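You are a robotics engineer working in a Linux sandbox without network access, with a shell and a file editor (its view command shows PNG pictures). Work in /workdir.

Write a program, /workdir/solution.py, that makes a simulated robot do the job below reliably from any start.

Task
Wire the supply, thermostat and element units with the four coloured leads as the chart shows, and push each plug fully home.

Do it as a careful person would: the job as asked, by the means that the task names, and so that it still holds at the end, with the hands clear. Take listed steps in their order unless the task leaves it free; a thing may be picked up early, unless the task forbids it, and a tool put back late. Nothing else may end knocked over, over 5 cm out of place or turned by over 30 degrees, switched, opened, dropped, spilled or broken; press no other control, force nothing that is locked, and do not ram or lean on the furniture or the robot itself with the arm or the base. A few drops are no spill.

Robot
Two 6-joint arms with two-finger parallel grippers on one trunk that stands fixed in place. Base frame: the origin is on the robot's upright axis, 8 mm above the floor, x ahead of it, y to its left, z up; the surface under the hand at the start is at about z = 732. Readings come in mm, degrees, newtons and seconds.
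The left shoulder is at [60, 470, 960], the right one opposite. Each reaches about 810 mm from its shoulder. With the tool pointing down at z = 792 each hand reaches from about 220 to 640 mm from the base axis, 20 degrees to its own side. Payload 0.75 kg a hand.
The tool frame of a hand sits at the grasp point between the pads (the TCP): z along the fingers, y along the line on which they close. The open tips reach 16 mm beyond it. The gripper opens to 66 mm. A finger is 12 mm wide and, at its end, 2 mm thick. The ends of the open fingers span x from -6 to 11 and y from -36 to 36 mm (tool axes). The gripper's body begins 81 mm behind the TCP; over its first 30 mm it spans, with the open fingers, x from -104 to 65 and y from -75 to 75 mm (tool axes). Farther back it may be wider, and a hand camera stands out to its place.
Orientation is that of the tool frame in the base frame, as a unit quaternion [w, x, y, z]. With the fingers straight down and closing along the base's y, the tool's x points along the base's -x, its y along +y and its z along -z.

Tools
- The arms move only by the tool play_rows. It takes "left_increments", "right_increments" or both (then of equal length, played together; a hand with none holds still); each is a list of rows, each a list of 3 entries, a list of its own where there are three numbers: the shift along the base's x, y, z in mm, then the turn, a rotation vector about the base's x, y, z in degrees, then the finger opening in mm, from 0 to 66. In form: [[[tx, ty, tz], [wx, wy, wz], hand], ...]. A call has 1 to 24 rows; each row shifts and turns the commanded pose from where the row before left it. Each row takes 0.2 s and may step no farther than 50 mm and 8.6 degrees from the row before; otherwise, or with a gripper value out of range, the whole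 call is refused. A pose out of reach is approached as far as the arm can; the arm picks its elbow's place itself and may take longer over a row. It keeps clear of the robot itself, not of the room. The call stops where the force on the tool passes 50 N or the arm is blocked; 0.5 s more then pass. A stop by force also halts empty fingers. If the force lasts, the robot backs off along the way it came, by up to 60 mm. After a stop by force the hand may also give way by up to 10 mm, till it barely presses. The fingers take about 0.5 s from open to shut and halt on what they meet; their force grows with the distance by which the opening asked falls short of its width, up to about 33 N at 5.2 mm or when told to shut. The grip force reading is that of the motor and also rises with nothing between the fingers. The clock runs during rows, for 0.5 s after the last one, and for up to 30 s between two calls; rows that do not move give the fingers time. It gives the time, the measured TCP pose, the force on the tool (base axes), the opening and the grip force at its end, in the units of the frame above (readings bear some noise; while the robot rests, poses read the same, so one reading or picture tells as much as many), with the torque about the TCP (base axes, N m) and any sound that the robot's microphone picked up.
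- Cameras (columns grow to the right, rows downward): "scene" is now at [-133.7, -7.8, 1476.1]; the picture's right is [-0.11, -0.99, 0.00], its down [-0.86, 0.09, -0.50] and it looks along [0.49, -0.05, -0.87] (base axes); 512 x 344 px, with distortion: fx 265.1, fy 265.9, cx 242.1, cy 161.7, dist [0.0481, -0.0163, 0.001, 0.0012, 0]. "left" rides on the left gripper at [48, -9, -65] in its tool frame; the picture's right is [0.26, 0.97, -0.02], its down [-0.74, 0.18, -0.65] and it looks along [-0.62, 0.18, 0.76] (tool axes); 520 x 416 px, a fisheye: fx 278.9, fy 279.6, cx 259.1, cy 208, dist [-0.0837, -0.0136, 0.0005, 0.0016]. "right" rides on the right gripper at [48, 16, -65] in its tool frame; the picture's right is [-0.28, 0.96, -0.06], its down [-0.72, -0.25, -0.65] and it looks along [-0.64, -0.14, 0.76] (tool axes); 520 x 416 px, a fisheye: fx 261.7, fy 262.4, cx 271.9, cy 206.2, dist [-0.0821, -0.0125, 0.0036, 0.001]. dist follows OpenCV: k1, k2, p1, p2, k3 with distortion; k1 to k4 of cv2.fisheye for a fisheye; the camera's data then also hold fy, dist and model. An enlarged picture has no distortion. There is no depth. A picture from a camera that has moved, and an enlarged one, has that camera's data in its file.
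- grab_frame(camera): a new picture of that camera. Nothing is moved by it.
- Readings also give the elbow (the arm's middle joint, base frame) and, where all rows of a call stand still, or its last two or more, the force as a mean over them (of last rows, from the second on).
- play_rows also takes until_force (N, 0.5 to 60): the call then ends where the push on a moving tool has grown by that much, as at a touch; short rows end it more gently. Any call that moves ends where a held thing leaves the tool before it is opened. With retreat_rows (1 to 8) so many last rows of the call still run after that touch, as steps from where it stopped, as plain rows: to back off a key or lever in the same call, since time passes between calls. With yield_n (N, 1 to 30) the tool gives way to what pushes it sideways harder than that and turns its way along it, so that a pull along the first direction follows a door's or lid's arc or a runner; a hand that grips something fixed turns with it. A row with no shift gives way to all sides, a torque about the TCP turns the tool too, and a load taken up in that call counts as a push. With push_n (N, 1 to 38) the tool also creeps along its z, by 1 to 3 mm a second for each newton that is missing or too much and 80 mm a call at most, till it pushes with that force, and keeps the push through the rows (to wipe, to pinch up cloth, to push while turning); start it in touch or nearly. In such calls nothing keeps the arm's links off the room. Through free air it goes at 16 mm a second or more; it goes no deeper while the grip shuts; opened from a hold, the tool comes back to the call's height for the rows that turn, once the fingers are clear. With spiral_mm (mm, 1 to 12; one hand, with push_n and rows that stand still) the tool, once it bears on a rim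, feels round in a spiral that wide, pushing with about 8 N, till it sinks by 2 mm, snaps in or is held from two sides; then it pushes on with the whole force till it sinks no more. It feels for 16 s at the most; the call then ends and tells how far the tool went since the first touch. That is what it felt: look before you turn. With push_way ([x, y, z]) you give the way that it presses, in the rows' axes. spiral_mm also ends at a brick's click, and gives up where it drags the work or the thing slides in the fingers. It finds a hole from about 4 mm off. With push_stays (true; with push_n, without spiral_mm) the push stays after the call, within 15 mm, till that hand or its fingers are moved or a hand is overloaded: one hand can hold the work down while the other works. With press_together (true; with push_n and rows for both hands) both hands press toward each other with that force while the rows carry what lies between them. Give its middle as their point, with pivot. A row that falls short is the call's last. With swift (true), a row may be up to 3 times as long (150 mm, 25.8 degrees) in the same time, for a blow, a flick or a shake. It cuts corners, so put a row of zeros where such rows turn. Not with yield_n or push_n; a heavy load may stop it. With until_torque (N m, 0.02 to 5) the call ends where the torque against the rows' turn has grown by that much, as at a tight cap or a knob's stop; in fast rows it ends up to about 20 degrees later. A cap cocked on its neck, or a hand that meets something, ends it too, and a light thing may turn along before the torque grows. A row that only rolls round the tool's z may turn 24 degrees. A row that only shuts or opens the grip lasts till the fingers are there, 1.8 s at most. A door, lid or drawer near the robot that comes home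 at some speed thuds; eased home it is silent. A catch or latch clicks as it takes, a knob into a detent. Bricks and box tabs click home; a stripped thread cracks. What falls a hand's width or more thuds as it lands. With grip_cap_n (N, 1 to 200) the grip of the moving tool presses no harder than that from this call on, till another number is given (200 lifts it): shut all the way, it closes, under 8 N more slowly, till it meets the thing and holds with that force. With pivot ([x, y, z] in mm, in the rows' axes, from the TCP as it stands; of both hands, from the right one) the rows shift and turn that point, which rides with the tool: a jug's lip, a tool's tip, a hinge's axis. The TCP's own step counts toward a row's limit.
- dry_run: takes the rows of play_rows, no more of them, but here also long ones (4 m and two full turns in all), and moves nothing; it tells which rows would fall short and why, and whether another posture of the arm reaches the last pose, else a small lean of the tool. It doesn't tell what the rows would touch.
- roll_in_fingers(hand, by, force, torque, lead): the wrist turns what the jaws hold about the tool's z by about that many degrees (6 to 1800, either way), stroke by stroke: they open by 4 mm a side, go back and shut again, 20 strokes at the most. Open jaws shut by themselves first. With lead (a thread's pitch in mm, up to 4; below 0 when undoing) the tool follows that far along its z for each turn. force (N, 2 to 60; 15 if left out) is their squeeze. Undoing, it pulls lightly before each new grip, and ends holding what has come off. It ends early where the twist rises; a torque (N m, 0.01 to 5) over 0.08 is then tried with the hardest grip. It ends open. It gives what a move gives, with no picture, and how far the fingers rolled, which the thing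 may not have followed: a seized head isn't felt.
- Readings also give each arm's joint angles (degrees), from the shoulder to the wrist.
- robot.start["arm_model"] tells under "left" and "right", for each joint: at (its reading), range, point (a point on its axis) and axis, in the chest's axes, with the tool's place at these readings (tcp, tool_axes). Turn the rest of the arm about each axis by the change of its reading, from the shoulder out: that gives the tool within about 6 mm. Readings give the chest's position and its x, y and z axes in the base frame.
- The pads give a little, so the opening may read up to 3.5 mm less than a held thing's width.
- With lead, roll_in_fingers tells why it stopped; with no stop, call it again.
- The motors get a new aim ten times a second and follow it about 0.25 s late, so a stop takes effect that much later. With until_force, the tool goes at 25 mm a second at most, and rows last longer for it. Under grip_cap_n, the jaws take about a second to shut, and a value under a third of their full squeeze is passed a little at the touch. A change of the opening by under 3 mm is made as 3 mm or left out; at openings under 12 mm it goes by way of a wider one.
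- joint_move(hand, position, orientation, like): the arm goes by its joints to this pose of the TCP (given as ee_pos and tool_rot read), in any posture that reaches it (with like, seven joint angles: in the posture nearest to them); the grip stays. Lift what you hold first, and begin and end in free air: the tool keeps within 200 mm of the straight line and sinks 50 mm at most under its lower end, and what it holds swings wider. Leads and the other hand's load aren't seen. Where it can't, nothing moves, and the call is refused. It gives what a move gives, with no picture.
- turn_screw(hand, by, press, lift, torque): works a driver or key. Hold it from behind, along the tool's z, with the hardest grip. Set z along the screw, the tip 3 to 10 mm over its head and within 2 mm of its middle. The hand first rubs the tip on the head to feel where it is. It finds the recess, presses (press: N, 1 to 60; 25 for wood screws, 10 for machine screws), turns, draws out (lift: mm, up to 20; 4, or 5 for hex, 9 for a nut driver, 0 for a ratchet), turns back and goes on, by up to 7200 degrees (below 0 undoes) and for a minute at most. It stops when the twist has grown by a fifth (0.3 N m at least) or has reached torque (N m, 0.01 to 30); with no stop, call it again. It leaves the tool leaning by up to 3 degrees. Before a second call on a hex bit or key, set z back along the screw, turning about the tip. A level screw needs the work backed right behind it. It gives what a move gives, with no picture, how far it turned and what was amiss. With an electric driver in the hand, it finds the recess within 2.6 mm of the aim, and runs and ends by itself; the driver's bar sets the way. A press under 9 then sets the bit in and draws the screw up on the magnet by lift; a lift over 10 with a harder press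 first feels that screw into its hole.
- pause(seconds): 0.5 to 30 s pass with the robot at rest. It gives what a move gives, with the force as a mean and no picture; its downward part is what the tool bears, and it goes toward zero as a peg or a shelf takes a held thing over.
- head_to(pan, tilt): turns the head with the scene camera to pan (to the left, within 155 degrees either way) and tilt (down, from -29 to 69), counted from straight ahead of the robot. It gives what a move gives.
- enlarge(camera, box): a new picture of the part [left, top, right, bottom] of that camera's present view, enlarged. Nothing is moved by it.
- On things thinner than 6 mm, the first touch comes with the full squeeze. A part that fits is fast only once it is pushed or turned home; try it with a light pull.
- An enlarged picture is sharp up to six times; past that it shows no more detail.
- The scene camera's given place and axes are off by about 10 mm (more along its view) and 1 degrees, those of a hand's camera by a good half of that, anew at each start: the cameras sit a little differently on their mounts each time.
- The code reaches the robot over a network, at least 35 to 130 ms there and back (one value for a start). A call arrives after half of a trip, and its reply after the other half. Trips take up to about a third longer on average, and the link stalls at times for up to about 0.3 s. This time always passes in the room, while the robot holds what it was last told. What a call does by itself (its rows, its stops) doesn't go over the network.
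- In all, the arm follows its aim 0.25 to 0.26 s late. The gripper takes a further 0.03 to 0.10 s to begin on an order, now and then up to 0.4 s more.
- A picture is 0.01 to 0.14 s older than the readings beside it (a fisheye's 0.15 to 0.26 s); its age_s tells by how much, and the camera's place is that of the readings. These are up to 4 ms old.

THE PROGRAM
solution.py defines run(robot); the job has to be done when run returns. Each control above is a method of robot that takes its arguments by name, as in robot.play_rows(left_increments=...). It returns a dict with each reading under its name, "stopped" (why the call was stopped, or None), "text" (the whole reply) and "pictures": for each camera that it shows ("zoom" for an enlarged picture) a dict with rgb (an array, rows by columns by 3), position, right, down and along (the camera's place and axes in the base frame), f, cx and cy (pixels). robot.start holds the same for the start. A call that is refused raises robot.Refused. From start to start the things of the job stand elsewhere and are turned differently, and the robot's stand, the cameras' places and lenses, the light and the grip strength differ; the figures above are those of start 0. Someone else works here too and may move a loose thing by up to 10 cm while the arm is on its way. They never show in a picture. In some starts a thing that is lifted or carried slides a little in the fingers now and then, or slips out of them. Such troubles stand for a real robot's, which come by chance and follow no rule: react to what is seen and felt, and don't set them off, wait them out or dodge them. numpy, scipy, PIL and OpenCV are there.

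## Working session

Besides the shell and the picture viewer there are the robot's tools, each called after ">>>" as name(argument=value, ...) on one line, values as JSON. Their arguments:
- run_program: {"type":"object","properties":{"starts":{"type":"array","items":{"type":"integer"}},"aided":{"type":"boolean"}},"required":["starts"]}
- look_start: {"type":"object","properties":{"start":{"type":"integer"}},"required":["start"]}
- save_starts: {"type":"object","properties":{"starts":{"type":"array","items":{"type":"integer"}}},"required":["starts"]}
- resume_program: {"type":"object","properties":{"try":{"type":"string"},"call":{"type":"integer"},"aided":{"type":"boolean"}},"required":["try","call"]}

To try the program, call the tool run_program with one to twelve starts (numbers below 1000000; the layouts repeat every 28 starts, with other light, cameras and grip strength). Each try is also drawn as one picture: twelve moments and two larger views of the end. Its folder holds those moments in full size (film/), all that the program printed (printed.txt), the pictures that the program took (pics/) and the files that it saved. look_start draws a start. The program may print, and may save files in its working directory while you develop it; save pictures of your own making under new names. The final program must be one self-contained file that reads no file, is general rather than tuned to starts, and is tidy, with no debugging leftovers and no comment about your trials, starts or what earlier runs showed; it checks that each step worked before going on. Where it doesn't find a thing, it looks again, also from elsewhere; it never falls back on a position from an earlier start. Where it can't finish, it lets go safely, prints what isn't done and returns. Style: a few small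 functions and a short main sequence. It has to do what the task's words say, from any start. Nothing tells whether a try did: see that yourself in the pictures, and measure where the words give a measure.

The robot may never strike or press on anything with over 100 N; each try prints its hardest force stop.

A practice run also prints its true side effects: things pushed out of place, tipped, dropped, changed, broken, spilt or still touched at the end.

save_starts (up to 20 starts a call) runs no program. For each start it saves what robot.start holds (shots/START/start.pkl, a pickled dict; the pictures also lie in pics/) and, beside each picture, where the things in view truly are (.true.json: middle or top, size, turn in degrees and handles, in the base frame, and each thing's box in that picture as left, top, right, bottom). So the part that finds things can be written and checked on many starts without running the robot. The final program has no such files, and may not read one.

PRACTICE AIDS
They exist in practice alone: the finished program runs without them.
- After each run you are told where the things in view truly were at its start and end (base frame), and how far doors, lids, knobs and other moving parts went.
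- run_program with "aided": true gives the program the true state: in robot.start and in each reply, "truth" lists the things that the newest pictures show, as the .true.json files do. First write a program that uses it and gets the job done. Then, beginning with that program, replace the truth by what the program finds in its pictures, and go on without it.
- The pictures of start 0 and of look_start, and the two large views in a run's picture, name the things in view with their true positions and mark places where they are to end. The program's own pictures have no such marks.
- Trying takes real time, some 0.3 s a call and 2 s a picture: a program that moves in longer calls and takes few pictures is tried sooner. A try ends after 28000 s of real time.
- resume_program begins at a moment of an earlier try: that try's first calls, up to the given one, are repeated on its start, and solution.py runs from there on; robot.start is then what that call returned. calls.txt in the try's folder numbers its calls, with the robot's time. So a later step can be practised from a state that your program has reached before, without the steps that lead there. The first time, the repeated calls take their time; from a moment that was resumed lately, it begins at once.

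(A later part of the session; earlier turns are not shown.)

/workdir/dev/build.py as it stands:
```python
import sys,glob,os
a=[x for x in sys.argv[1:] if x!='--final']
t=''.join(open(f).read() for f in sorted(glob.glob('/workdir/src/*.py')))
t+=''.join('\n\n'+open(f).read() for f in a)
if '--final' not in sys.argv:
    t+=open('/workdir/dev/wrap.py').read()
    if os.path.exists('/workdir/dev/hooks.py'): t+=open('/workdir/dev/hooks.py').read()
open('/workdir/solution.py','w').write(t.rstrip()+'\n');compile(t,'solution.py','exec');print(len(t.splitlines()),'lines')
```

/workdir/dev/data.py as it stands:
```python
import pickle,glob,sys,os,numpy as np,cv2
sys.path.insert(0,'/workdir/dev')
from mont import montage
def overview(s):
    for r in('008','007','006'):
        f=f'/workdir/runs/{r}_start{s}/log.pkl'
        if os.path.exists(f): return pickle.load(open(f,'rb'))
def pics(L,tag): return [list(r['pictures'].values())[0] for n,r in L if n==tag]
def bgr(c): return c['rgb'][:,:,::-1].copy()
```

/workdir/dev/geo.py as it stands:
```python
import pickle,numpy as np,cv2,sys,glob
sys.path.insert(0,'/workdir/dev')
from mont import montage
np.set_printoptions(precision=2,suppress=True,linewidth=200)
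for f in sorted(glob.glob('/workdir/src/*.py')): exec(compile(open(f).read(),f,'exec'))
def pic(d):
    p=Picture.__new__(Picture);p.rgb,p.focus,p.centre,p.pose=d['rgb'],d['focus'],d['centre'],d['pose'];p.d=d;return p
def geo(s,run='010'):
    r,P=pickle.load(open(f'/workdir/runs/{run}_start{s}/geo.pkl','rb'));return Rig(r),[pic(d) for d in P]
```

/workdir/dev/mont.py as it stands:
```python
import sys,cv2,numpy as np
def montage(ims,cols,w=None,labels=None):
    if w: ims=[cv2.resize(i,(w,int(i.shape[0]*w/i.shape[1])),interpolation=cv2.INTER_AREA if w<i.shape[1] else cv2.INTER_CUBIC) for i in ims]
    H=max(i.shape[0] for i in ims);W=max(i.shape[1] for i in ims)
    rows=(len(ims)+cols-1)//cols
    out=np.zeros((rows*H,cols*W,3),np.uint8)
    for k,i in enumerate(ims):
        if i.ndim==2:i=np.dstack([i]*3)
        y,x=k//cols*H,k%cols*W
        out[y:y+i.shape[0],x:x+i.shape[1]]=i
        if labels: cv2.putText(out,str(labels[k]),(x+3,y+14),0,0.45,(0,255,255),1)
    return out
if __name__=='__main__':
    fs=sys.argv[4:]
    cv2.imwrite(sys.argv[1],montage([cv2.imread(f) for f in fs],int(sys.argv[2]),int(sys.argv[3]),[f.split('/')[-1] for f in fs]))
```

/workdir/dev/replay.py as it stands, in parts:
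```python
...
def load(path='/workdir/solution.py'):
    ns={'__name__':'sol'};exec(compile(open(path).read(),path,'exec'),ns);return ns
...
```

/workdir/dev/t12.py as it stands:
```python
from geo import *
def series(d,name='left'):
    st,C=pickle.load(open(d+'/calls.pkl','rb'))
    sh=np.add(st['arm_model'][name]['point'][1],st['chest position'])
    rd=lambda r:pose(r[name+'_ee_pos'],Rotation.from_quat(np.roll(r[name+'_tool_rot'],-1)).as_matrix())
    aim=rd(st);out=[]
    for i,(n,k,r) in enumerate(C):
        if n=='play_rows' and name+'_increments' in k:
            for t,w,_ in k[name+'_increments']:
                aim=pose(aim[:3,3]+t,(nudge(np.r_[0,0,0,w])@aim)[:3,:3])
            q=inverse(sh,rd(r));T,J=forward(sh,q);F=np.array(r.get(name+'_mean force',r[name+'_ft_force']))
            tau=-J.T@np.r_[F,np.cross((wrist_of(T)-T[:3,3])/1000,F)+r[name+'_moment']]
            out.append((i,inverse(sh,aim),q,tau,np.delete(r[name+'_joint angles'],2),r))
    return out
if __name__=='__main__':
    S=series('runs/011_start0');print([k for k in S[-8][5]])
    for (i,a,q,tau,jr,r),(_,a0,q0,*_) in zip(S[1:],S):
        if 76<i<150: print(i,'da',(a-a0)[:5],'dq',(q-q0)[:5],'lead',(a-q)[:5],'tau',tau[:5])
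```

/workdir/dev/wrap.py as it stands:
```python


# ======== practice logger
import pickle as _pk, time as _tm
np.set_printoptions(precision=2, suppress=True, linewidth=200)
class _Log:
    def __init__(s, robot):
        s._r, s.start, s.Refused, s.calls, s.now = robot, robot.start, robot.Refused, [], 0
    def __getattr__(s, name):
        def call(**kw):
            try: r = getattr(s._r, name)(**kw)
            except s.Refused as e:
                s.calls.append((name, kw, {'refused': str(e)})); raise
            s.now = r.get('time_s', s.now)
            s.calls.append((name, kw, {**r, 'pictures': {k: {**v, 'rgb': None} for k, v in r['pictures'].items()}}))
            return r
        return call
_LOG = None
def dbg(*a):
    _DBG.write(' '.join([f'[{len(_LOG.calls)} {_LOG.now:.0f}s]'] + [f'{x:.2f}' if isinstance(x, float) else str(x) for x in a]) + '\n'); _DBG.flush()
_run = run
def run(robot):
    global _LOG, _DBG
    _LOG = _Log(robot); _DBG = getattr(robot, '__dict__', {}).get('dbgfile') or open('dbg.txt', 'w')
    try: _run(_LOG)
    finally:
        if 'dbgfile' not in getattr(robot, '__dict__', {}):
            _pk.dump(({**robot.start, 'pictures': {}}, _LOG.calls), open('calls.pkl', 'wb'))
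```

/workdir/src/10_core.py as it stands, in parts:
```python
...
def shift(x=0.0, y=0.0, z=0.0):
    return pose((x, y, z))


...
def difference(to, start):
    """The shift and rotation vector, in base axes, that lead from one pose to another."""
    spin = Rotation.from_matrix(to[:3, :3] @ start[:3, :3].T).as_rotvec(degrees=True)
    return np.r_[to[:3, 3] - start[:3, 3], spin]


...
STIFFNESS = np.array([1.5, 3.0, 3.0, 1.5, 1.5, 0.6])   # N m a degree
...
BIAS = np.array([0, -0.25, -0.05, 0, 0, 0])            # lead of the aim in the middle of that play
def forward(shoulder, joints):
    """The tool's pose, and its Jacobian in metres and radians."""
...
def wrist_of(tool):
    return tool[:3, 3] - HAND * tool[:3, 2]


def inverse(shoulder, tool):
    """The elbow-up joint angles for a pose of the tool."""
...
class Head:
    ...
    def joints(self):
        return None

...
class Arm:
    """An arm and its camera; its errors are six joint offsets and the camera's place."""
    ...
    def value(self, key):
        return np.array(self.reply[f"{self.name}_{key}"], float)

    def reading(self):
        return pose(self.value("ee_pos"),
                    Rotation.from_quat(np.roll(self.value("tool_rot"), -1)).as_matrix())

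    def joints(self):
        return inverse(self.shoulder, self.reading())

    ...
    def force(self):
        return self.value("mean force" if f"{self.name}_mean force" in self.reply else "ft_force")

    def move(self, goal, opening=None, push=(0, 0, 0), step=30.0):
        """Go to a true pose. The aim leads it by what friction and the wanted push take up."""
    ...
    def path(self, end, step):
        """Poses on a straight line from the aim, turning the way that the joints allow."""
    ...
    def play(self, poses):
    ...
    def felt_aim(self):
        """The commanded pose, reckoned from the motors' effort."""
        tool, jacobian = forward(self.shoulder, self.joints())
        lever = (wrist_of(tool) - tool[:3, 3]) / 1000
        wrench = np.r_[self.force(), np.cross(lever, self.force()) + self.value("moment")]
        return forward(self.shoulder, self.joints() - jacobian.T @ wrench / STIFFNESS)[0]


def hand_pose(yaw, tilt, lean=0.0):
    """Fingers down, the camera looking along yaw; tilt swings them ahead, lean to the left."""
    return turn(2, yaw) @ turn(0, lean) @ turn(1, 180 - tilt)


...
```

```bash
cd /workdir && cat > dev/t13.py <<'E'
from t12 import *
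d=sys.argv[1]
S=series(d);st=pickle.load(open(d+'/calls.pkl','rb'))[0];sh=np.add(st['arm_model']['left']['point'][1],st['chest position'])
E=[]
for (i,a,q,tau,jr,r),(_,a0,q0,*_) in zip(S[1:],S):
    A=forward(sh,a)[0];e=difference(forward(sh,q+tau/STIFFNESS)[0],A);m=difference(A,forward(sh,a0)[0])
    if i<135: print(i,'mv',m[:3],'felt-sum',e,'q-jr',(q-jr))
E
python3 dev/t13.py runs/011_start0 | sed 's/  */ /g'; sed -n '100,102p' runs/011_start0/calls.txt | cut -c1-400
```

```text
10 mv [109.15 -97.38 -18.71] felt-sum [-0.22 -0.03 1.77 0.06 -0.26 -0.56] q-jr [-101.98 -0.08 -0. 77.25 -0.1 -152.46]
12 mv [46.79 77.39 -1.95] felt-sum [-1.88 -0.17 1.7 -0.44 0.81 -0.01] q-jr [-37.56 -0.01 -0.01 -40.51 -0.04 69.33]
15 mv [-70.23 -62.3 43.82] felt-sum [-1.94 -0.54 2.22 -0.2 0.61 -0.64] q-jr [-68.19 0.08 -0.05 -25.5 0. 39.59]
17 mv [ 40.66 -133.95 -88.12] felt-sum [-1.66 3.6 -1.44 0.38 -0.02 -0.59] q-jr [-113.58 0.02 0.07 96.82 -0.03 -152.95]
19 mv [-109.08 -68.1 -38.44] felt-sum [-0.74 0.92 -0.43 1.13 -0.52 0.04] q-jr [-136.41 0.04 -0.11 36.15 0.16 -186.49]
22 mv [138. 118.27 74.1 ] felt-sum [-1.39 -0.33 -2.31 1.46 0.21 -0.54] q-jr [-105.83 -0.05 0.02 60.01 -0.06 -213.05]
24 mv [-85.73 -30.61 -15.55] felt-sum [-1.75 -0.62 -0.11 0.54 0.19 -0.87] q-jr [-140.99 0.07 -0.05 94.93 0.01 -175.54]
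26 mv [ 59.65 124.31 -48.62] felt-sum [-0.97 0.56 2.32 -0.19 -0.14 0.05] q-jr [-77.06 0.03 0.01 25.3 -0.03 -58.18]
29 mv [-84.4 48.54 38.57] felt-sum [-1.95 1.35 1.06 0.6 -0.16 0.15] q-jr [ -96.74 0.07 0.04 178.41 -0.01 -286.09]
31 mv [ 77.19 -85.37 -71.07] felt-sum [-3.18 -0.14 0.92 0.5 -0.29 0.17] q-jr [ -78.97 -0.06 0.07 10.24 -0.13 -149.22]
33 mv [ 30.83 18.69 -43.84] felt-sum [-3.93 -0.44 1.04 -0.05 -0.14 -0.36] q-jr [ -79.58 -0.01 0.06 50.68 -0.02 -128.03]
35 mv [ 1.6 -149.44 -3.11] felt-sum [-1.98 4.39 -1.82 0.28 -0.05 0.49] q-jr [ -94.42 0.06 0. 6.26 -0.04 -117.75]
38 mv [-155.29 239.76 172.26] felt-sum [-2.75 -2.81 1.64 -0.15 0.14 -0.12] q-jr [-71.96 -0.03 0.03 -1.42 -0.02 -72.85]
71 mv [ 96.52 -89.56 -173.7 ] felt-sum [-2.62 2.6 0.75 1.31 0.09 -0.53] q-jr [ -90.01 -0.03 -0.05 29.06 -0.02 -297.64]
73 mv [ -4.51 32.69 -38.06] felt-sum [-3.62 -0.52 2.62 1.19 0.36 -0.68] q-jr [ -83.98 0. -0.02 30.24 -0.05 -298.07]
75 mv [ -1.96 4.52 -17.49] felt-sum [-3.62 0.95 3.14 1.34 0.34 -0.62] q-jr [ -83.25 0. -0.07 32.05 0.04 -300.2 ]
76 mv [ 4.78 -4.66 -5.33] felt-sum [-3.51 1.24 2.44 1.32 0.16 -0.41] q-jr [ -83.23 0.04 -0.12 32.28 0.01 -300.79]
77 mv [ 0.15 -0.11 -0.3 ] felt-sum [-3.06 1.88 3.04 1.41 0.15 -0.25] q-jr [ -83.23 0.04 -0.05 32.27 0.04 -300.78]
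78 mv [-2.34 1.92 -1.36] felt-sum [-3.38 1.31 2.24 1.53 0.15 -0.4 ] q-jr [ -83.25 0.03 0.04 32.27 0.08 -300.83]
79 mv [ 4.93 -4.33 7.99] felt-sum [-2.73 0.68 1.12 1.64 0.28 -0.16] q-jr [ -83.23 0.1 -0.08 32.15 0.04 -300.76]
80 mv [0. 0. 0.] felt-sum [-2.22 0.52 1.14 1.75 0.37 0.07] q-jr [ -83.24 0.09 -0.12 31.98 0.08 -300.71]
82 mv [ 1.5 -1.05 74.73] felt-sum [-0.47 -3.12 3.19 0.95 -0.18 -0.72] q-jr [ -83.24 -0.02 -0.05 28.89 0.09 -294.35]
83 mv [ 72.42 -83.45 -0.05] felt-sum [-1.48 1.01 -1.16 0.45 -0.04 0.26] q-jr [ -87.04 0.07 -0.05 42.32 0.13 -125.73]
84 mv [ 9.17 3.05 -41.06] felt-sum [-2.25 -0.36 -1.19 0.41 0.02 -0.55] q-jr [ -84.79 0.11 -0.13 46.03 0.16 -128.68]
87 mv [16.92 1.35 1.34] felt-sum [-1.24 0.9 -1.86 0.21 0.3 0.09] q-jr [ -81.02 0.01 -0.06 41.33 0.07 -120.1 ]
88 mv [-1.3 -2.14 7.55] felt-sum [-2.23 1.34 -2.65 0.68 0.42 -0.5 ] q-jr [ -81.61 -0.03 0.03 41.92 0.02 -120.46]
89 mv [-0.26 0.1 2.61] felt-sum [-2.66 0.61 -2.02 0.29 -0.04 -0.27] q-jr [ -81.83 0.03 0.02 43.17 -0.03 -122.45]
90 mv [ 5.03 -4.34 6.47] felt-sum [-1.75 1.58 -1.96 0.4 0.18 -0.37] q-jr [ -81.76 0.03 -0.03 42.9 0.02 -121.68]
92 mv [-5.1 3.99 1.68] felt-sum [-0.96 2.16 -2.16 0.38 0.13 0.03] q-jr [ -81.96 0.01 -0.02 43.02 0.09 -121.91]
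93 mv [ 4.16 1.13 -11.32] felt-sum [-1.63 1.44 0.4 -0.12 -0.28 0.06] q-jr [ -81.42 -0.04 0.04 42.95 -0.06 -121.54]
94 mv [-0.62 -1.01 -0.92] felt-sum [-2.27 0.36 -0.5 0.22 -0.05 -0.63] q-jr [ -81.38 0.02 0.04 42.62 -0.01 -120.62]
95 mv [-1.16 -0.23 8.03] felt-sum [-3.53 0.75 -2.12 0.55 0.14 -0.47] q-jr [ -81.93 0.06 -0.05 43.14 -0.01 -121.76]
96 mv [1.44 1.26 0.94] felt-sum [-2.96 1.25 -1.71 0.38 0.25 0.08] q-jr [ -81.79 0.04 0.04 42.88 -0.06 -121.72]
97 mv [ 3.28 1.01 -8.01] felt-sum [-3.37 2.15 -2.05 0.36 0.25 -0.14] q-jr [ -81.01 0.02 -0.06 42.45 -0.05 -120.29]
98 mv [ 3.1 -0.07 -0.42] felt-sum [-3.03 2.12 -2.89 0.3 0.34 0.1 ] q-jr [ -81.01 0.06 -0.06 42.18 0.01 -119.36]
99 mv [4. 0.18 0.71] felt-sum [-4.87 2.26 -4.82 0.53 0.78 0.14] q-jr [ -81.19 -0.05 -0.07 41.24 -0.01 -118.32]
101 mv [-13.48 -2.52 8.07] felt-sum [-3.12 0.78 -2.39 0.28 0.13 -0.41] q-jr [ -82.13 0.01 0.02 43.77 -0.12 -122.65]
102 mv [ 0.08 -0.86 0.5 ] felt-sum [-2.25 1.71 -1.98 0.52 0.26 -0.31] q-jr [ -82.18 0.04 -0.03 43.85 0. -122.62]
103 mv [ 4.36 1. -9.66] felt-sum [-4.22 2.68 -2.77 0.51 0.31 0.13] q-jr [ -81.79 -0.04 -0.05 43.66 0.01 -122.3 ]
104 mv [-0.41 1.26 -1.13] felt-sum [-3. 1.06 -1.41 -0.05 -0.16 -0.11] q-jr [ -81.62 -0.06 -0.02 43.64 -0.01 -122.21]
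105 mv [-0.75 -0.68 -1.08] felt-sum [-3.05 2.19 -2.17 0.43 0.19 0.01] q-jr [ -81.59 0.02 -0.01 43.47 0.02 -122.06]
106 mv [-0.24 -0.86 9.5 ] felt-sum [-2.35 0.7 -1.45 0.08 0.18 0.16] q-jr [ -81.63 -0.03 -0.07 43.25 0.02 -121.5 ]
107 mv [ 4. 1.75 -7.47] felt-sum [-3.09 2.45 -1.96 0.24 0.25 -0.27] q-jr [ -80.92 -0.04 0.04 42.84 -0.15 -120.23]
108 mv [ 2.73 0.64 -1.14] felt-sum [-3.82 2.09 -3.65 0.15 0.23 -0.1 ] q-jr [ -81.07 -0.02 -0.05 42.9 0. -120.26]
109 mv [ 4.01 -0.12 0.21] felt-sum [-4.56 2.27 -3.28 0.31 0.41 0.54] q-jr [ -81.42 -0.05 0.01 42.41 -0.03 -120.05]
111 mv [-13.42 -2.56 8.7 ] felt-sum [-2.86 1.61 -1.2 0.42 0.17 -0.16] q-jr [ -82.37 -0.02 -0.03 44.08 -0.01 -123. ]
112 mv [ -2.78 3.55 -17.29] felt-sum [-4.74 2.77 -1.56 0.19 0.36 0.08] q-jr [ -82.37 -0.06 0.09 44.62 -0.15 -123.72]
113 mv [ 5.66 -0.97 0.2 ] felt-sum [-4.29 1.4 -1.26 0.34 0.18 -0.19] q-jr [ -81.96 0.02 -0.08 44.45 0.07 -122.9 ]
114 mv [ 4.57 -3.42 11.61] felt-sum [-4.09 0.67 -3.04 0.56 0.14 -0.7 ] q-jr [ -81.76 0.01 0.06 44.7 -0.11 -122.69]
115 mv [-4.47 4.05 -3.72] felt-sum [-3.28 0.92 -0.34 0.24 -0.08 -0.36] q-jr [ -81.64 0.06 -0.06 44.57 0.04 -122.98]
116 mv [ 2.83 -4.36 4.23] felt-sum [-3.19 1.11 -1.46 0.5 -0.02 -0.49] q-jr [ -81.61 0.06 -0.12 44.65 -0. -123.24]
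117 mv [ 0.97 3.24 -9.11] felt-sum [-3.14 1.05 0.48 -0.05 -0.21 0.15] q-jr [ -81.23 0.01 0. 44.16 -0. -122.6 ]
118 mv [ 4.07 -0.16 -0.78] felt-sum [-6.55 4.49 -6.56 0.71 1.04 0.59] q-jr [ -80.96 0.05 -0.02 42.73 0.1 -121.56]
119 mv [ 3.98 -0.34 -1.17] felt-sum [ -8.07 5.76 -11.25 1.17 1.32 0.44] q-jr [ -81.01 0.03 0.05 42.87 -0.11 -121.41]
121 mv [-13.12 -2.77 11.41] felt-sum [-2.63 2.52 -2.37 0.2 0.04 -0.5 ] q-jr [ -81.63 -0.03 0. 44.81 -0.02 -122.93]
122 mv [-2.09 4.01 3.34] felt-sum [-2.37 2.48 -1.23 0.06 -0.22 -0.67] q-jr [ -81.59 0.01 0.1 44.72 -0.18 -122.88]
123 mv [ 4.11 1.57 -8.62] felt-sum [-2.52 0.77 -0.9 0.09 0.1 0.01] q-jr [ -81.03 -0.06 0.01 43.57 -0.09 -121.91]
124 mv [-3.18 1.26 -4.35] felt-sum [-4.75 3.63 -3.9 0.71 0.51 -0.25] q-jr [ -81.07 0.03 0.04 44.16 0.04 -122.03]
125 mv [-1.37 1.19 -1.25] felt-sum [-2.3 1.43 -0.79 0.17 0.17 -0.14] q-jr [ -81.01 0.04 -0.07 43.75 0.11 -121.8 ]
126 mv [ 7.93 -2.76 3.71] felt-sum [-3.1 0.07 -1.06 -0.03 0.25 -0.18] q-jr [ -80.59 -0.03 -0.03 43.18 -0.03 -120.51]
127 mv [2.48 1.26 0.05] felt-sum [-4.36 0.48 -3.08 0.22 0.38 -0.05] q-jr [ -80.78 0.01 -0.09 43.34 0. -120.61]
128 mv [ 3.37 0.7 -0.16] felt-sum [-5.02 1.71 -4.91 0.39 0.59 0.19] q-jr [ -80.83 0.03 -0.08 42.78 0.07 -119.68]
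130 mv [-12.53 -3.02 9.38] felt-sum [-2.4 0.59 -2.74 0.18 -0. -0.8 ] q-jr [ -81.22 -0.03 0.02 44.73 -0.09 -122.51]
131 mv [-0.52 -5.92 -7.51] felt-sum [-1.9 2.44 -1.14 0.54 0. -0.29] q-jr [ -82.88 0.05 0.03 45. -0.03 -123.76]
132 mv [ 3.97 1.27 -1.42] felt-sum [-3.14 -0.12 -1.29 0.52 -0.04 -0.32] q-jr [ -82.66 -0.06 0.04 44.69 0.01 -123.15]
133 mv [-0.72 1.68 4.47] felt-sum [-2.92 0.9 -1.72 0.34 -0.14 -0.23] q-jr [ -82.24 -0.02 -0.04 44.61 -0.02 -123.01]
134 mv [ 2.09 -1.51 3.81] felt-sum [-2.44 0.37 -1.58 0.1 -0.21 -0.37] q-jr [ -82.18 -0.06 0.05 44.16 -0.14 -122.38]
100 116.1 s play_rows
101 116.2 s enlarge
102 117.8 s play_rows
```

```bash
cd /workdir && cat > dev/e7.py <<'E'
def run(robot):
    L=Arm(robot,'left')
    L.move(shift(400,150,900)@hand_pose(0,20));L.move(shift(440,150,900)@hand_pose(0,20))
    Z=[[0,0,0],[0,0,0],66]
    def go(tag,rows,**k):
        q0=L.joints();t0=L.reading()
        L.reply=robot.play_rows(left_increments=rows,**k) if rows else robot.pause(seconds=2)
        q=L.joints();T,J=forward(L.shoulder,q);F=L.force()
        tau=-J.T@np.r_[F,np.cross((wrist_of(T)-T[:3,3])/1000,F)+L.value('moment')]
        dbg(tag,'d',difference(L.reading(),t0),'dq',(q-q0)[:5],'tau',tau[:5])
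    for i in range(4): go('pause',None)
    for i in range(6): go('z1',[Z]);go(' pause',None)
    for i in range(5): go('z10',[Z]*10)
    for i in range(14): go('x.5',[[[.5,0,0],[0,0,0],66]])
    for i in range(10): go('x1+z',[[[1,0,0],[0,0,0],66]]+[Z]*5)
    for i in range(8): go('x1 slow',[[[.2,0,0],[0,0,0],66]]*5)
    for i in range(8): go('x1 until',[[[1,0,0],[0,0,0],66]],until_force=40)
    for i in range(8): go('x1 yield',[[[1,0,0],[0,0,0],66]],yield_n=30)
    for i in range(8): go('x1 swift',[[[1,0,0],[0,0,0],66]],swift=True)
E
python3 dev/build.py dev/e7.py
```

```text
559 lines
```

>>> run_program(starts=[0], aided=true)

```text
start 0: the program ran to its end; ended at 111 s after 80 calls; force stops 0; side effects: none; picture: runs/012_start0/film.png
truly, at the start (base frame, mm): blue lead middle [295.0, 122.0, 735.0]; blue plug middle [251.0, 347.0, 739.0], turned -70.0 degrees; blue plug middle [244.0, -112.0, 739.0], turned -121.0 degrees; red lead middle [440.0, 188.0, 736.0]; red plug middle [435.0, 353.0, 739.0], turned -48.0 degrees; red plug middle [477.0, 29.0, 739.0], turned -163.0 degrees; green lead middle [357.0, 37.0, 735.0]; green plug middle [358.0, 275.0, 739.0], turned -10.0 degrees; green plug middle [290.0, -189.0, 739.0], turned -75.0 degrees; brown lead middle [415.0, -71.0, 737.0]; brown plug middle [395.0, 98.0, 739.0], turned -81.0 degrees; brown plug middle [537.0, -220.0, 739.0], turned -103.0 degrees; wiring chart middle [731.0, 56.0, 866.0], turned -85.0 degrees
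truly, at the end (base frame, mm): blue lead middle [295.0, 122.0, 735.0]; blue plug middle [251.0, 347.0, 739.0], turned -70.0 degrees; blue plug middle [244.0, -112.0, 739.0], turned -121.0 degrees; red lead middle [440.0, 188.0, 736.0]; red plug middle [435.0, 353.0, 739.0], turned -48.0 degrees; red plug middle [477.0, 29.0, 739.0], turned -163.0 degrees; green lead middle [357.0, 37.0, 735.0]; green plug middle [358.0, 275.0, 739.0], turned -10.0 degrees; green plug middle [290.0, -189.0, 739.0], turned -75.0 degrees; brown lead middle [415.0, -71.0, 737.0]; brown plug middle [395.0, 98.0, 739.0], turned -81.0 degrees; brown plug middle [537.0, -220.0, 739.0], turned -103.0 degrees; wiring chart middle [731.0, 56.0, 866.0], turned -85.0 degrees
```

```bash
cd /workdir && sed 's/  */ /g' runs/012_start0/dbg.txt
```

```text
[4 6s] pause d [0. 0. 0. 0. 0. 0.] dq [0. 0. 0. 0. 0.] tau [ 0. 1.61 -1.42 -0.1 0.29]
[5 9s] pause d [0. 0. 0. 0. 0. 0.] dq [0. 0. 0. 0. 0.] tau [ 0.16 1.6 -1.42 -0.1 0.33]
[6 11s] pause d [0. 0. 0. 0. 0. 0.] dq [0. 0. 0. 0. 0.] tau [ 0.01 1.65 -1.41 -0.07 0.31]
[7 14s] pause d [0. 0. 0. 0. 0. 0.] dq [0. 0. 0. 0. 0.] tau [-0. 1.55 -1.4 -0.04 0.3 ]
[8 15s] z1 d [0. 0. 0. 0. 0. 0.] dq [0. 0. 0. 0. 0.] tau [ 0.16 1.54 -1.48 -0.1 0.32]
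[9 17s] pause d [0. 0. 0. 0. 0. 0.] dq [0. 0. 0. 0. 0.] tau [ 0.11 1.6 -1.41 -0.1 0.34]
[10 18s] z1 d [0. 0. 0. 0. 0. 0.] dq [0. 0. 0. 0. 0.] tau [ 0.17 1.52 -1.42 -0.07 0.3 ]
[11 21s] pause d [0. 0. 0. 0. 0. 0.] dq [0. 0. 0. 0. 0.] tau [ 0.04 1.66 -1.37 -0.07 0.34]
[12 22s] z1 d [0. 0. 0. 0. 0. 0.] dq [0. 0. 0. 0. 0.] tau [ 0.2 1.68 -1.38 -0.08 0.34]
[13 24s] pause d [0. 0. 0. 0. 0. 0.] dq [0. 0. 0. 0. 0.] tau [ 0.03 1.65 -1.39 -0.09 0.34]
[14 25s] z1 d [0. 0. 0. 0. 0. 0.] dq [0. 0. 0. 0. 0.] tau [ 0. 1.69 -1.32 -0.1 0.34]
[15 28s] pause d [0. 0. 0. 0. 0. 0.] dq [0. 0. 0. 0. 0.] tau [ 0.08 1.65 -1.34 -0.1 0.33]
[16 28s] z1 d [0. 0. 0. 0. 0. 0.] dq [0. 0. 0. 0. 0.] tau [ 0.17 1.53 -1.45 -0.08 0.33]
[17 31s] pause d [0. 0. 0. 0. 0. 0.] dq [0. 0. 0. 0. 0.] tau [ 0.07 1.55 -1.42 -0.08 0.34]
[18 32s] z1 d [0. 0. 0. 0. 0. 0.] dq [0. 0. 0. 0. 0.] tau [ 0.17 1.67 -1.33 -0.06 0.33]
[19 35s] pause d [0. 0. 0. 0. 0. 0.] dq [0. 0. 0. 0. 0.] tau [ 0.11 1.63 -1.39 -0.1 0.34]
[20 37s] z10 d [0. 0. 0. 0. 0. 0.] dq [0. 0. 0. 0. 0.] tau [ 0.08 1.63 -1.34 -0.07 0.33]
[21 40s] z10 d [0. 0. 0. 0. 0. 0.] dq [0. 0. 0. 0. 0.] tau [ 0.09 1.56 -1.39 -0.1 0.29]
[22 42s] z10 d [0. 0. 0. 0. 0. 0.] dq [0. 0. 0. 0. 0.] tau [ 0.1 1.63 -1.34 -0.12 0.32]
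[23 45s] z10 d [0. 0. 0. 0. 0. 0.] dq [0. 0. 0. 0. 0.] tau [ 0.14 1.68 -1.34 -0.11 0.34]
[24 48s] z10 d [0. 0. 0. 0. 0. 0.] dq [0. 0. 0. 0. 0.] tau [ 0.01 1.66 -1.32 -0.1 0.33]
[25 49s] x.5 d [ 0.8 -0.8 -0.3 0. 0. 0. ] dq [ 0. 0.22 -0.3 -0.02 0.07] tau [ 0.38 1.61 -1.34 -0.14 0.34]
[26 49s] x.5 d [ 0.3 -0.1 0.5 -0.09 0. -0.13] dq [ 0.06 -0.05 -0.03 -0.13 -0.06] tau [ 0.12 1.63 -1.31 -0.09 0.32]
[27 50s] x.5 d [0. 0. 0. 0. 0. 0.] dq [0. 0. 0. 0. 0.] tau [ 0.3 1.6 -1.38 -0.1 0.31]
[28 51s] x.5 d [ 1. 1.1 0. 0.09 -0. 0.13] dq [ 0.15 0.04 -0.07 0.05 0.09] tau [ 0.5 1.75 -1.23 -0.07 0.19]
[29 52s] x.5 d [ 0.4 -0.7 0.3 -0.09 0. -0.13] dq [ 0.02 0.05 -0.15 -0.12 -0.02] tau [ 0.35 1.7 -1.34 -0.1 0.33]
[30 53s] x.5 d [0. 0. 0. 0. 0. 0.] dq [0. 0. 0. 0. 0.] tau [ 0.1 1.45 -1.35 -0.07 0.35]
[31 54s] x.5 d [0. 0. 0. 0. 0. 0.] dq [0. 0. 0. 0. 0.] tau [ 0.21 1.56 -1.38 -0.1 0.35]
[32 54s] x.5 d [1.8 0.6 0.7 0. 0. 0. ] dq [ 0.22 0.09 -0.29 -0.1 0.13] tau [-0.1 1.61 -1.36 -0.12 0.32]
[33 55s] x.5 d [ 0.1 -0.1 0.1 0. 0. 0. ] dq [ 0. 0.02 -0.05 -0.01 0.03] tau [ 0.2 1.09 -1.53 -0.05 0.29]
[34 56s] x.5 d [ 0.5 -0.3 0. 0. 0. 0. ] dq [ 0.02 0.1 -0.16 -0.02 0.06] tau [ 0.03 1.61 -1.54 -0.1 0.37]
[35 57s] x.5 d [ 0.7 0.7 -0.2 0. 0. 0. ] dq [ 0.13 0.01 0.02 -0.02 -0.07] tau [ 0.47 1.55 -1.7 -0.07 0.27]
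[36 58s] x.5 d [0. 0. 0. 0. 0. 0.] dq [0. 0. 0. 0. 0.] tau [ 0.42 2.09 -1.11 -0.07 0.28]
[37 58s] x.5 d [ 0.5 -0.4 -0.1 0. 0. 0. ] dq [ 0.01 0.12 -0.17 -0.01 0.05] tau [ 0.37 1.61 -1.41 -0.11 0.31]
[38 59s] x.5 d [ 0.6 -0.2 0. 0. 0. 0. ] dq [ 0.04 0.1 -0.16 -0.02 0.05] tau [ 0.32 1.61 -1.4 -0.09 0.31]
[39 61s] x1+z d [ 0.8 0.6 -1.3 0.11 0.11 0.02] dq [ 0.12 0.21 -0.1 -0.04 0.02] tau [ 0.24 1.58 -1.39 -0.08 0.15]
[40 63s] x1+z d [0. 0. 0. 0. 0. 0.] dq [0. 0. 0. 0. 0.] tau [ 0.23 1.67 -1.41 -0.08 0.13]
[41 65s] x1+z d [ 1.7 -0.5 0.7 -0.11 -0.11 -0.02] dq [ 0.11 0.13 -0.34 -0.04 0.01] tau [ 0.21 1.68 -1.38 -0.09 0.31]
[42 67s] x1+z d [2. 0.6 0.4 0. 0. 0. ] dq [ 0.23 0.14 -0.32 -0.1 0.1 ] tau [ 0.22 1.44 -1.3 -0.11 0.18]
[43 68s] x1+z d [ 0.4 -0.2 -0.3 0. 0. 0. ] dq [ 0.02 0.1 -0.1 -0. -0. ] tau [ 0.22 1.6 -1.4 -0.11 0.32]
[44 70s] x1+z d [ 1. -0.2 0.1 0. 0. 0. ] dq [ 0.07 0.14 -0.26 -0.04 0.09] tau [-0.02 1.68 -1.39 -0.12 0.32]
[45 72s] x1+z d [ 1. -0.4 -0.3 0. 0. 0. ] dq [ 0.05 0.2 -0.26 -0.03 0.05] tau [ 0.17 1.58 -1.44 -0.09 0.3 ]
[46 74s] x1+z d [ 1.7 -0.2 -0.5 0. 0. 0. ] dq [ 0.13 0.28 -0.36 -0.05 0.04] tau [ 0.24 1.57 -1.43 -0.09 0.33]
[47 76s] x1+z d [ 0.7 -0.4 0.5 0. 0. 0. ] dq [ 0.03 0.1 -0.27 -0.04 0.16] tau [ 0.26 1.77 -1.3 -0.09 0.33]
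[48 78s] x1+z d [ 1.3 0.5 0.2 0.09 -0. 0.13] dq [ 0.12 0.14 -0.28 0.04 0.21] tau [ 0.19 1.65 -1.36 -0.11 0.34]
[49 79s] x1 slow d [ 0.7 0.1 -0.6 0. 0. 0. ] dq [ 0.07 0.12 -0.08 -0.01 -0.06] tau [ 0.24 1.62 -1.44 -0.08 0.28]
[50 81s] x1 slow d [ 1.3 -0.6 0.2 0. 0. 0. ] dq [ 0.06 0.22 -0.42 -0.06 0.17] tau [ 0.31 1.58 -1.32 -0.08 0.3 ]
[51 83s] x1 slow d [0.8 0.7 0.2 0. 0. 0. ] dq [ 0.13 0. -0.04 -0.04 0. ] tau [ 0.03 1.7 -1.47 -0.12 0.3 ]
[52 84s] x1 slow d [ 1.2 0.5 -0.6 -0.09 0. -0.13] dq [ 0.19 0.08 -0.01 -0.13 -0.22] tau [ 0.16 1.52 -1.54 -0.08 0.18]
[53 86s] x1 slow d [ 0.7 -0.8 1. -0.11 -0. -0.02] dq [ 0.02 0.06 -0.31 -0.15 0.14] tau [ 0.04 1.67 -1.43 -0.14 0.37]
[54 88s] x1 slow d [ 0.9 0.6 -0.3 0.11 0. 0.02] dq [ 0.1 0.11 -0.13 0.06 0.08] tau [ 0.13 1.98 -1.21 -0.07 0.31]
[55 89s] x1 slow d [ 0.5 -0.7 -0.5 -0.11 -0. -0.02] dq [ 0.02 0.14 -0.13 -0.09 -0.1 ] tau [ 0.5 1.97 -1.15 -0.05 0.33]
[56 91s] x1 slow d [ 1. 0.1 -0.3 0.11 0. 0.02] dq [ 0.06 0.19 -0.25 0.06 0.14] tau [-0.39 1.15 -1.26 0.1 -0.02]
[57 92s] x1 until d [ 0.7 -0.6 0.2 -0.11 -0. -0.02] dq [ 0.04 0.1 -0.21 -0.12 0.01] tau [ 0.52 1.81 -1.36 0.12 0.18]
[58 92s] x1 until d [ 1.2 0.3 0.1 0. -0.11 -0. ] dq [ 0.1 0.07 -0.12 0.08 -0.05] tau [ 0.68 1.37 -1.5 0.08 0.25]
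[59 93s] x1 until d [ 1.2 -0.2 0.2 0. 0. 0. ] dq [ 0.08 0.17 -0.32 -0.05 0.12] tau [ 0.56 1.64 -1.3 0.01 0.35]
[60 94s] x1 until d [0.1 0. 0. 0. 0. 0. ] dq [ 0.01 0.01 -0.02 -0. 0.01] tau [ 0.03 2.16 -1.25 0.01 0.33]
[61 95s] x1 until d [ 1.5 0.3 0.2 0.13 -0.11 -0.09] dq [ 0.09 0.15 -0.26 0.13 0.09] tau [ 0.04 2.11 -1.02 -0.05 0.34]
[62 96s] x1 until d [ 0.8 -0.3 -0.7 0. 0. 0. ] dq [ 0.04 0.19 -0.18 -0.01 -0.02] tau [ 0.27 1.79 -1.26 -0.06 0.33]
[63 97s] x1 until d [2.2 0.3 0.6 0. 0. 0. ] dq [ 0.21 0.21 -0.47 -0.11 0.2 ] tau [ 0.24 1.77 -1.33 -0.11 0.31]
[64 97s] x1 until d [ 0.5 -0.7 -0.6 -0.02 -0. 0.11] dq [-0.03 0.21 -0.22 0.02 0.04] tau [ 0.26 1.98 -1.17 -0.08 0.35]
[65 98s] x1 yield d [0.7 0.5 0.4 0. 0. 0. ] dq [ 0.1 0. -0.08 -0.04 0.05] tau [ 0.04 1.52 -1.55 -0.11 0.33]
[66 99s] x1 yield d [ 1.7 0.5 -0.7 0. 0. 0. ] dq [ 0.19 0.22 -0.22 -0.05 -0.05] tau [-0.06 1.56 -1.44 -0.12 0.27]
[67 100s] x1 yield d [ 0.4 -0.4 0.3 0. 0. 0. ] dq [-0. 0.08 -0.2 -0.02 0.11] tau [-0.12 1.61 -1.47 -0.1 0.34]
[68 101s] x1 yield d [1.9 0.7 0.5 0. 0. 0. ] dq [ 0.22 0.13 -0.32 -0.1 0.13] tau [ 0.22 1.64 -1.37 -0.08 0.32]
[69 102s] x1 yield d [ 0.6 -0.6 0.1 0.02 0. -0.11] dq [ 0. 0.14 -0.26 -0.04 0.1 ] tau [ 0.42 1.8 -1.27 -0.08 0.3 ]
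[70 102s] x1 yield d [ 0.7 -0.7 -0.7 0. 0. 0. ] dq [-0. 0.23 -0.25 -0. 0.02] tau [-0.08 1.71 -1.39 -0.09 0.3 ]
[71 103s] x1 yield d [0.8 0.6 0.2 0. 0. 0. ] dq [ 0.12 0.02 -0.07 -0.04 0.02] tau [-0.25 1.77 -1.29 -0.09 0.32]
[72 104s] x1 yield d [1.7 0.5 0.3 0. 0. 0. ] dq [ 0.18 0.15 -0.31 -0.08 0.11] tau [ 0.18 1.65 -1.37 -0.07 0.35]
[73 105s] x1 swift d [ 0.4 -0.3 -1.1 0.11 0.11 0.02] dq [ 0. 0.26 -0.25 -0.01 0.14] tau [ 0.25 1.66 -1.22 -0.11 0.26]
[74 106s] x1 swift d [0.5 0.6 0.1 0. 0. 0. ] dq [ 0.09 -0.01 0. -0.03 -0.01] tau [ 0.21 1.49 -1.39 -0.09 0.24]
[75 107s] x1 swift d [0.5 0. 0. 0. 0. 0. ] dq [ 0.04 0.07 -0.12 -0.02 0.04] tau [ 0.09 2.15 -1.04 -0.09 0.31]
[76 107s] x1 swift d [ 2.1 -0.5 -0.2 -0.11 0. -0.02] dq [ 0.16 0.31 -0.5 -0.17 0.05] tau [-0.17 1.34 -1.62 -0.09 0.29]
[77 108s] x1 swift d [0.4 0.3 0.1 0. 0. 0. ] dq [ 0.06 0.01 -0.04 -0.02 0.01] tau [ 0.6 1.69 -1.37 -0.1 0.3 ]
[78 109s] x1 swift d [ 2.1 -0.5 0.4 -0.02 -0.11 0.11] dq [ 0.09 0.29 -0.55 0.05 0.17] tau [ 0.1 1.8 -1.44 -0.09 0.33]
[79 110s] x1 swift d [ 0.7 -0.8 0.3 0. 0. 0. ] dq [-0.02 0.18 -0.36 -0.03 0.18] tau [ 0.42 2.02 -1.13 -0.08 0.33]
[80 111s] x1 swift d [0.7 0.4 0.1 0. 0. 0. ] dq [ 0.09 0.04 -0.09 -0.03 0.02] tau [ 0.12 1.95 -1.27 -0.05 0.37]
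```

```bash
cd /workdir && cat > dev/e8.py <<'E'
def run(robot):
    L=Arm(robot,'left')
    L.move(shift(400,150,900)@hand_pose(0,20));L.move(shift(440,150,900)@hand_pose(0,20))
    L.aim=L.felt_aim();L.play([forward(L.shoulder,L.joints()+BIAS)[0]])
    def felt():
        a=[]
        for i in range(3):
            L.reply=robot.pause(seconds=1);a.append(inverse(L.shoulder,L.felt_aim()))
        return np.mean(a,0)
    a0=felt();S=dict(aim=forward(L.shoulder,a0)[0])
    def go(tag,poses,z=0):
        rows=[]
        for p in poses:
            d=difference(p,S['aim']);S['aim']=p;rows.append([d[:3].tolist(),d[3:].tolist(),66])
        q0=L.joints();L.reply=robot.play_rows(left_increments=rows+[[[0,0,0],[0,0,0],66]]*z);a=felt()
        dbg(tag,'want',(inverse(L.shoulder,S['aim'])-a0)[:5],'got',(a-a0)[:5],'err',difference(forward(L.shoulder,a)[0],S['aim']),'mv %.2f'%abs(L.joints()-q0).max())
    A=S['aim']
    for i in range(1,13): go('z',[shift(z=.25*i)@A])
    for i in range(0,9): go('j2',[forward(L.shoulder,a0+(0,.08*i,0,0,0,0))[0]])
    rng=np.random.default_rng(0)
    for mode in('direct','dither','dither+z'):
        for i in range(7):
            a=a0+rng.uniform(-1,1,6)*(.05,.4,.2,0,.1,0);P=forward(L.shoulder,a)[0]
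            go(mode,[P] if mode=='direct' else [shift(z=4 if a[1]>a0[1] else -4)@P,P],3*(mode=='dither+z'))
E
python3 dev/build.py dev/e8.py
```

```text
564 lines
```

>>> run_program(starts=[0], aided=true)

```text
start 0: the program ran to its end; ended at 256 s after 175 calls; force stops 0; side effects: none; picture: runs/013_start0/film.png
truly, at the start (base frame, mm): blue lead middle [295.0, 122.0, 735.0]; blue plug middle [251.0, 347.0, 739.0], turned -70.0 degrees; blue plug middle [244.0, -112.0, 739.0], turned -121.0 degrees; red lead middle [440.0, 188.0, 736.0]; red plug middle [435.0, 353.0, 739.0], turned -48.0 degrees; red plug middle [477.0, 29.0, 739.0], turned -163.0 degrees; green lead middle [357.0, 37.0, 735.0]; green plug middle [358.0, 275.0, 739.0], turned -10.0 degrees; green plug middle [290.0, -189.0, 739.0], turned -75.0 degrees; brown lead middle [415.0, -71.0, 737.0]; brown plug middle [395.0, 98.0, 739.0], turned -81.0 degrees; brown plug middle [537.0, -220.0, 739.0], turned -103.0 degrees; wiring chart middle [731.0, 56.0, 866.0], turned -85.0 degrees
truly, at the end (base frame, mm): blue lead middle [295.0, 122.0, 735.0]; blue plug middle [251.0, 347.0, 739.0], turned -70.0 degrees; blue plug middle [244.0, -112.0, 739.0], turned -121.0 degrees; red lead middle [440.0, 188.0, 736.0]; red plug middle [435.0, 353.0, 739.0], turned -48.0 degrees; red plug middle [477.0, 29.0, 739.0], turned -163.0 degrees; green lead middle [357.0, 37.0, 735.0]; green plug middle [358.0, 275.0, 739.0], turned -10.0 degrees; green plug middle [290.0, -189.0, 739.0], turned -75.0 degrees; brown lead middle [415.0, -71.0, 737.0]; brown plug middle [395.0, 98.0, 739.0], turned -81.0 degrees; brown plug middle [537.0, -220.0, 739.0], turned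 -103.0 degrees; wiring chart middle [731.0, 56.0, 866.0], turned -85.0 degrees
```

```bash
cd /workdir && sed 's/  */ /g' runs/013_start0/dbg.txt
```

```text
[11 15s] z want [ 0. -0.02 -0.02 -0.01 0.04] got [ 0.06 -0.02 -0.01 -0. 0.01] err [ 0.35 0.33 0.01 -0.01 -0.02 0.04] mv 0.00
[15 21s] z want [ 0. -0.04 -0.04 -0.02 0.08] got [ 0.02 -0.17 0.01 -0. 0.15] err [-0.1 0.45 0.84 0. -0.03 0.05] mv 0.00
[19 27s] z want [ 0. -0.06 -0.06 -0.03 0.11] got [-0.01 -0.17 0.01 -0.02 0.14] err [-0.29 0.19 0.53 -0.03 -0.02 0.08] mv 0.00
[23 32s] z want [ 0. -0.08 -0.08 -0.04 0.15] got [ 0.09 -0.24 0.07 -0.06 0.2 ] err [-0.09 1.2 0.52 0.01 0.03 0.12] mv 0.15
[27 38s] z want [ 0. -0.1 -0.1 -0.05 0.19] got [ 0.06 -0.23 0.09 -0.05 0.21] err [-0.3 1.13 0.03 0.06 0.05 0.07] mv 0.00
[31 44s] z want [ 0. -0.12 -0.12 -0.06 0.23] got [ 0.22 -0.3 0.01 -0.13 0.24] err [ 0.68 1.79 0.7 -0.03 0.02 0.16] mv 0.22
[35 49s] z want [ 0. -0.14 -0.14 -0.07 0.27] got [ 0.14 -0.27 -0.25 -0.06 0.58] err [0.73 1.31 1.59 0.08 0. 0.19] mv 0.12
[39 55s] z want [ 0. -0.16 -0.16 -0.08 0.31] got [ 0.21 -0.17 -0.13 -0.07 0.36] err [ 0.99 1.67 -0.07 0.07 0.04 0.19] mv 0.03
[43 61s] z want [ 0. -0.18 -0.18 -0.09 0.34] got [ 0.2 -0.18 -0.14 -0.06 0.36] err [ 0.99 1.59 -0.22 0.07 0.02 0.15] mv 0.00
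[47 66s] z want [ 0. -0.2 -0.2 -0.1 0.38] got [ 0.25 -0.17 -0.38 -0.09 0.55] err [ 1.74 1.48 0.68 0. -0.01 0.34] mv 0.04
[51 72s] z want [ 0. -0.22 -0.22 -0.11 0.42] got [ 0.23 -0.17 -0.37 -0.1 0.56] err [1.6 1.4 0.34 0.02 0. 0.32] mv 0.00
[55 78s] z want [ 0. -0.24 -0.24 -0.11 0.46] got [ 0.2 -0.17 -0.38 -0.09 0.56] err [ 1.48 1.19 0.18 0.02 -0.01 0.28] mv 0.02
[59 84s] j2 want [ 0. 0. -0. -0. 0.] got [ 0.09 -0.09 0.18 0.03 -0.05] err [ 0.06 1.12 -0.13 0.09 0.01 -0.09] mv 0.18
[63 89s] j2 want [ 0. 0.08 -0. -0. 0. ] got [ 0.16 -0.15 0.2 0. -0.01] err [ 0.32 1.68 0.83 0.02 -0.02 0.04] mv 0.03
[67 95s] j2 want [ 0. 0.16 -0. -0. 0. ] got [ 0.15 -0.08 0.29 0.07 -0.26] err [ 0.52 1.33 0.65 -0.09 -0.16 -0.02] mv 0.22
[71 101s] j2 want [-0. 0.24 -0. -0. 0. ] got [ 0.13 -0.06 0.34 0.07 -0.24] err [ 0.27 1.42 0.88 -0.08 -0.15 -0.05] mv 0.02
[75 106s] j2 want [ 0. 0.32 -0. -0. 0. ] got [ 0.04 0.28 -0.07 0.1 0.44] err [-0.08 1.38 0.5 0.22 0.11 0.41] mv 0.41
[79 112s] j2 want [-0. 0.4 -0. -0. 0. ] got [0.05 0.29 0.06 0.11 0.24] err [-0.1 1.3 0.53 0.11 0.03 0.35] mv 0.02
[83 118s] j2 want [ 0. 0.48 -0. -0. 0. ] got [0.05 0.3 0.07 0.11 0.25] err [-0.08 1.37 1.04 0.09 -0.01 0.35] mv 0.00
[87 123s] j2 want [ 0. 0.56 -0. -0. 0. ] got [ 0.08 0.42 0.29 0.36 -0.07] err [ 0.31 1.93 -0.07 0.16 -0.17 0.26] mv 0.24
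[91 129s] j2 want [-0. 0.64 -0. -0. 0. ] got [ 0.18 0.62 -0.05 -0.04 0.46] err [0.27 2.25 0.1 0.16 0.24 0.69] mv 0.25
[95 135s] direct want [ 0.01 -0.18 -0.18 -0. 0.06] got [ 0.16 -0.29 -0.15 0.07 0.42] err [0.23 2.11 0.55 0.18 0.11 0.45] mv 0.09
[99 140s] direct want [ 0.01 0.18 0.02 -0. 0.06] got [ 0.3 -0.08 0.12 -0.23 0.26] err [ 0.54 2.31 1.4 -0.18 0.15 0.64] mv 0.21
[103 146s] direct want [ 0.04 -0.37 0.09 -0. 0.07] got [ 0.25 -0.41 0. -0.15 0.38] err [0.64 1.65 0.5 0.02 0.18 0.44] mv 0.00
[107 152s] direct want [-0.02 -0.06 -0.19 -0. 0.03] got [ 0.12 -0.14 0.01 -0.09 0.16] err [-0.33 1.88 -0.63 0.12 0.22 0.24] mv 0.00
[111 158s] direct want [ 0.01 -0.09 0.2 -0. 0.04] got [ 0.04 -0.3 0.7 0.06 -0.27] err [-0.87 1.23 -0.73 -0.08 -0.01 0.17] mv 0.28
[115 163s] direct want [ 0.02 -0.09 -0.15 -0. 0.01] got [ 0.16 -0.18 -0.05 -0.12 0.21] err [-0.12 1.66 0.05 -0.03 0.2 0.57] mv 0.11
[119 169s] direct want [-0. 0.31 0.17 -0. 0.01] got [ 0.13 0.16 0.11 -0.1 0.65] err [-0.33 2.17 1.13 0.22 0.28 0.53] mv 0.42
[123 175s] dither want [ 0.01 -0.13 -0.04 -0. -0.05] got [ 0.14 -0.4 0.4 -0.07 -0.34] err [-0.36 1.47 0.01 -0.16 0. 0.12] mv 0.64
[127 181s] dither want [-0.04 0.27 0.11 -0. 0.08] got [ 0.13 0.2 0.1 -0.03 0.52] err [0.19 2.25 0.33 0.28 0.21 0.27] mv 0.72
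[131 187s] dither want [-0.02 -0.28 -0.02 -0. -0.05] got [ 0.17 -0.38 0.11 -0. 0.14] err [0.22 2.19 0.02 0.1 0.13 0.42] mv 0.57
[135 193s] dither want [-0.01 -0.24 -0.16 -0. -0.04] got [ 0.07 -0.3 -0.2 -0.05 0.25] err [-0.01 1.12 0.46 0.05 0.13 0.38] mv 0.12
[139 198s] dither want [-0.03 0.35 -0.05 -0. 0.03] got [ 0.2 0.19 0.09 -0.21 0.16] err [ 0.14 2. 0.31 -0.09 0.2 0.49] mv 0.13
[143 204s] dither want [-0.01 0.36 -0. -0. 0.02] got [ 0.27 0.19 0.15 -0.28 0.1 ] err [ 0.34 2.06 0.36 -0.12 0.21 0.39] mv 0.38
[147 210s] dither want [ 0.04 -0.03 0.1 -0. 0.01] got [ 0.22 -0.12 0.27 -0.12 0.17] err [-0.2 2. -0.36 0.1 0.23 0.28] mv 0.37
[151 217s] dither+z want [-0.01 0.19 0.08 -0. -0.08] got [ 0.18 0.02 0.3 -0.05 0.01] err [0.05 2.14 0.15 0.07 0.12 0.25] mv 0.26
[155 223s] dither+z want [ 0.04 0.37 -0.19 -0. 0.1 ] got [ 0.23 0.12 0.11 -0.07 0.02] err [ 0.07 1.91 0.49 -0.08 0.04 0.25] mv 0.04
[159 230s] dither+z want [-0.04 0.38 0.16 -0. -0. ] got [0.16 0.4 0.3 0.05 0.1 ] err [ 0.45 2.27 -1.02 0.22 0.14 0.25] mv 0.29
[163 236s] dither+z want [ 0.03 0.34 -0.09 -0. -0.01] got [ 0.22 0.15 0.16 -0.08 0.11] err [-0.18 2.3 0.12 0.14 0.16 0.13] mv 0.42
[167 243s] dither+z want [-0.05 0.19 0.04 -0. 0.04] got [ 0.05 -0.06 0.34 0.09 0.11] err [-0.35 1.92 0.46 0.05 0.02 0.31] mv 0.35
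[171 249s] dither+z want [ 0.03 0.01 0.17 -0. 0.07] got [ 0.17 -0.19 0.55 0.08 0.03] err [-0.23 2.32 -0.27 0.11 0.05 0.2 ] mv 0.14
[175 256s] dither+z want [-0.02 -0.06 0.19 -0. -0.05] got [ 0.16 -0.04 0.25 -0. 0.11] err [ 0.39 1.88 -0.59 0.14 0.15 0.34] mv 0.26
```

```bash
cd /workdir
ls runs/011_start0/film; python3 - <<'E'
import cv2,glob,sys
sys.path.insert(0,'dev')
from data import *
f=cv2.imread('runs/011_start0/film.png');print(f.shape)
cv2.imwrite('view/m.png',cv2.resize(f,None,fx=1500/f.shape[1],fy=1500/f.shape[1],interpolation=cv2.INTER_AREA))
E
```

```text
00_0s.png
01_11s.png
02_34s.png
03_49s.png
04_67s.png
05_95s.png
06_114s.png
07_143s.png
08_169s.png
09_199s.png
10_248s.png
11_288s.png
(1000, 1280, 3)
```

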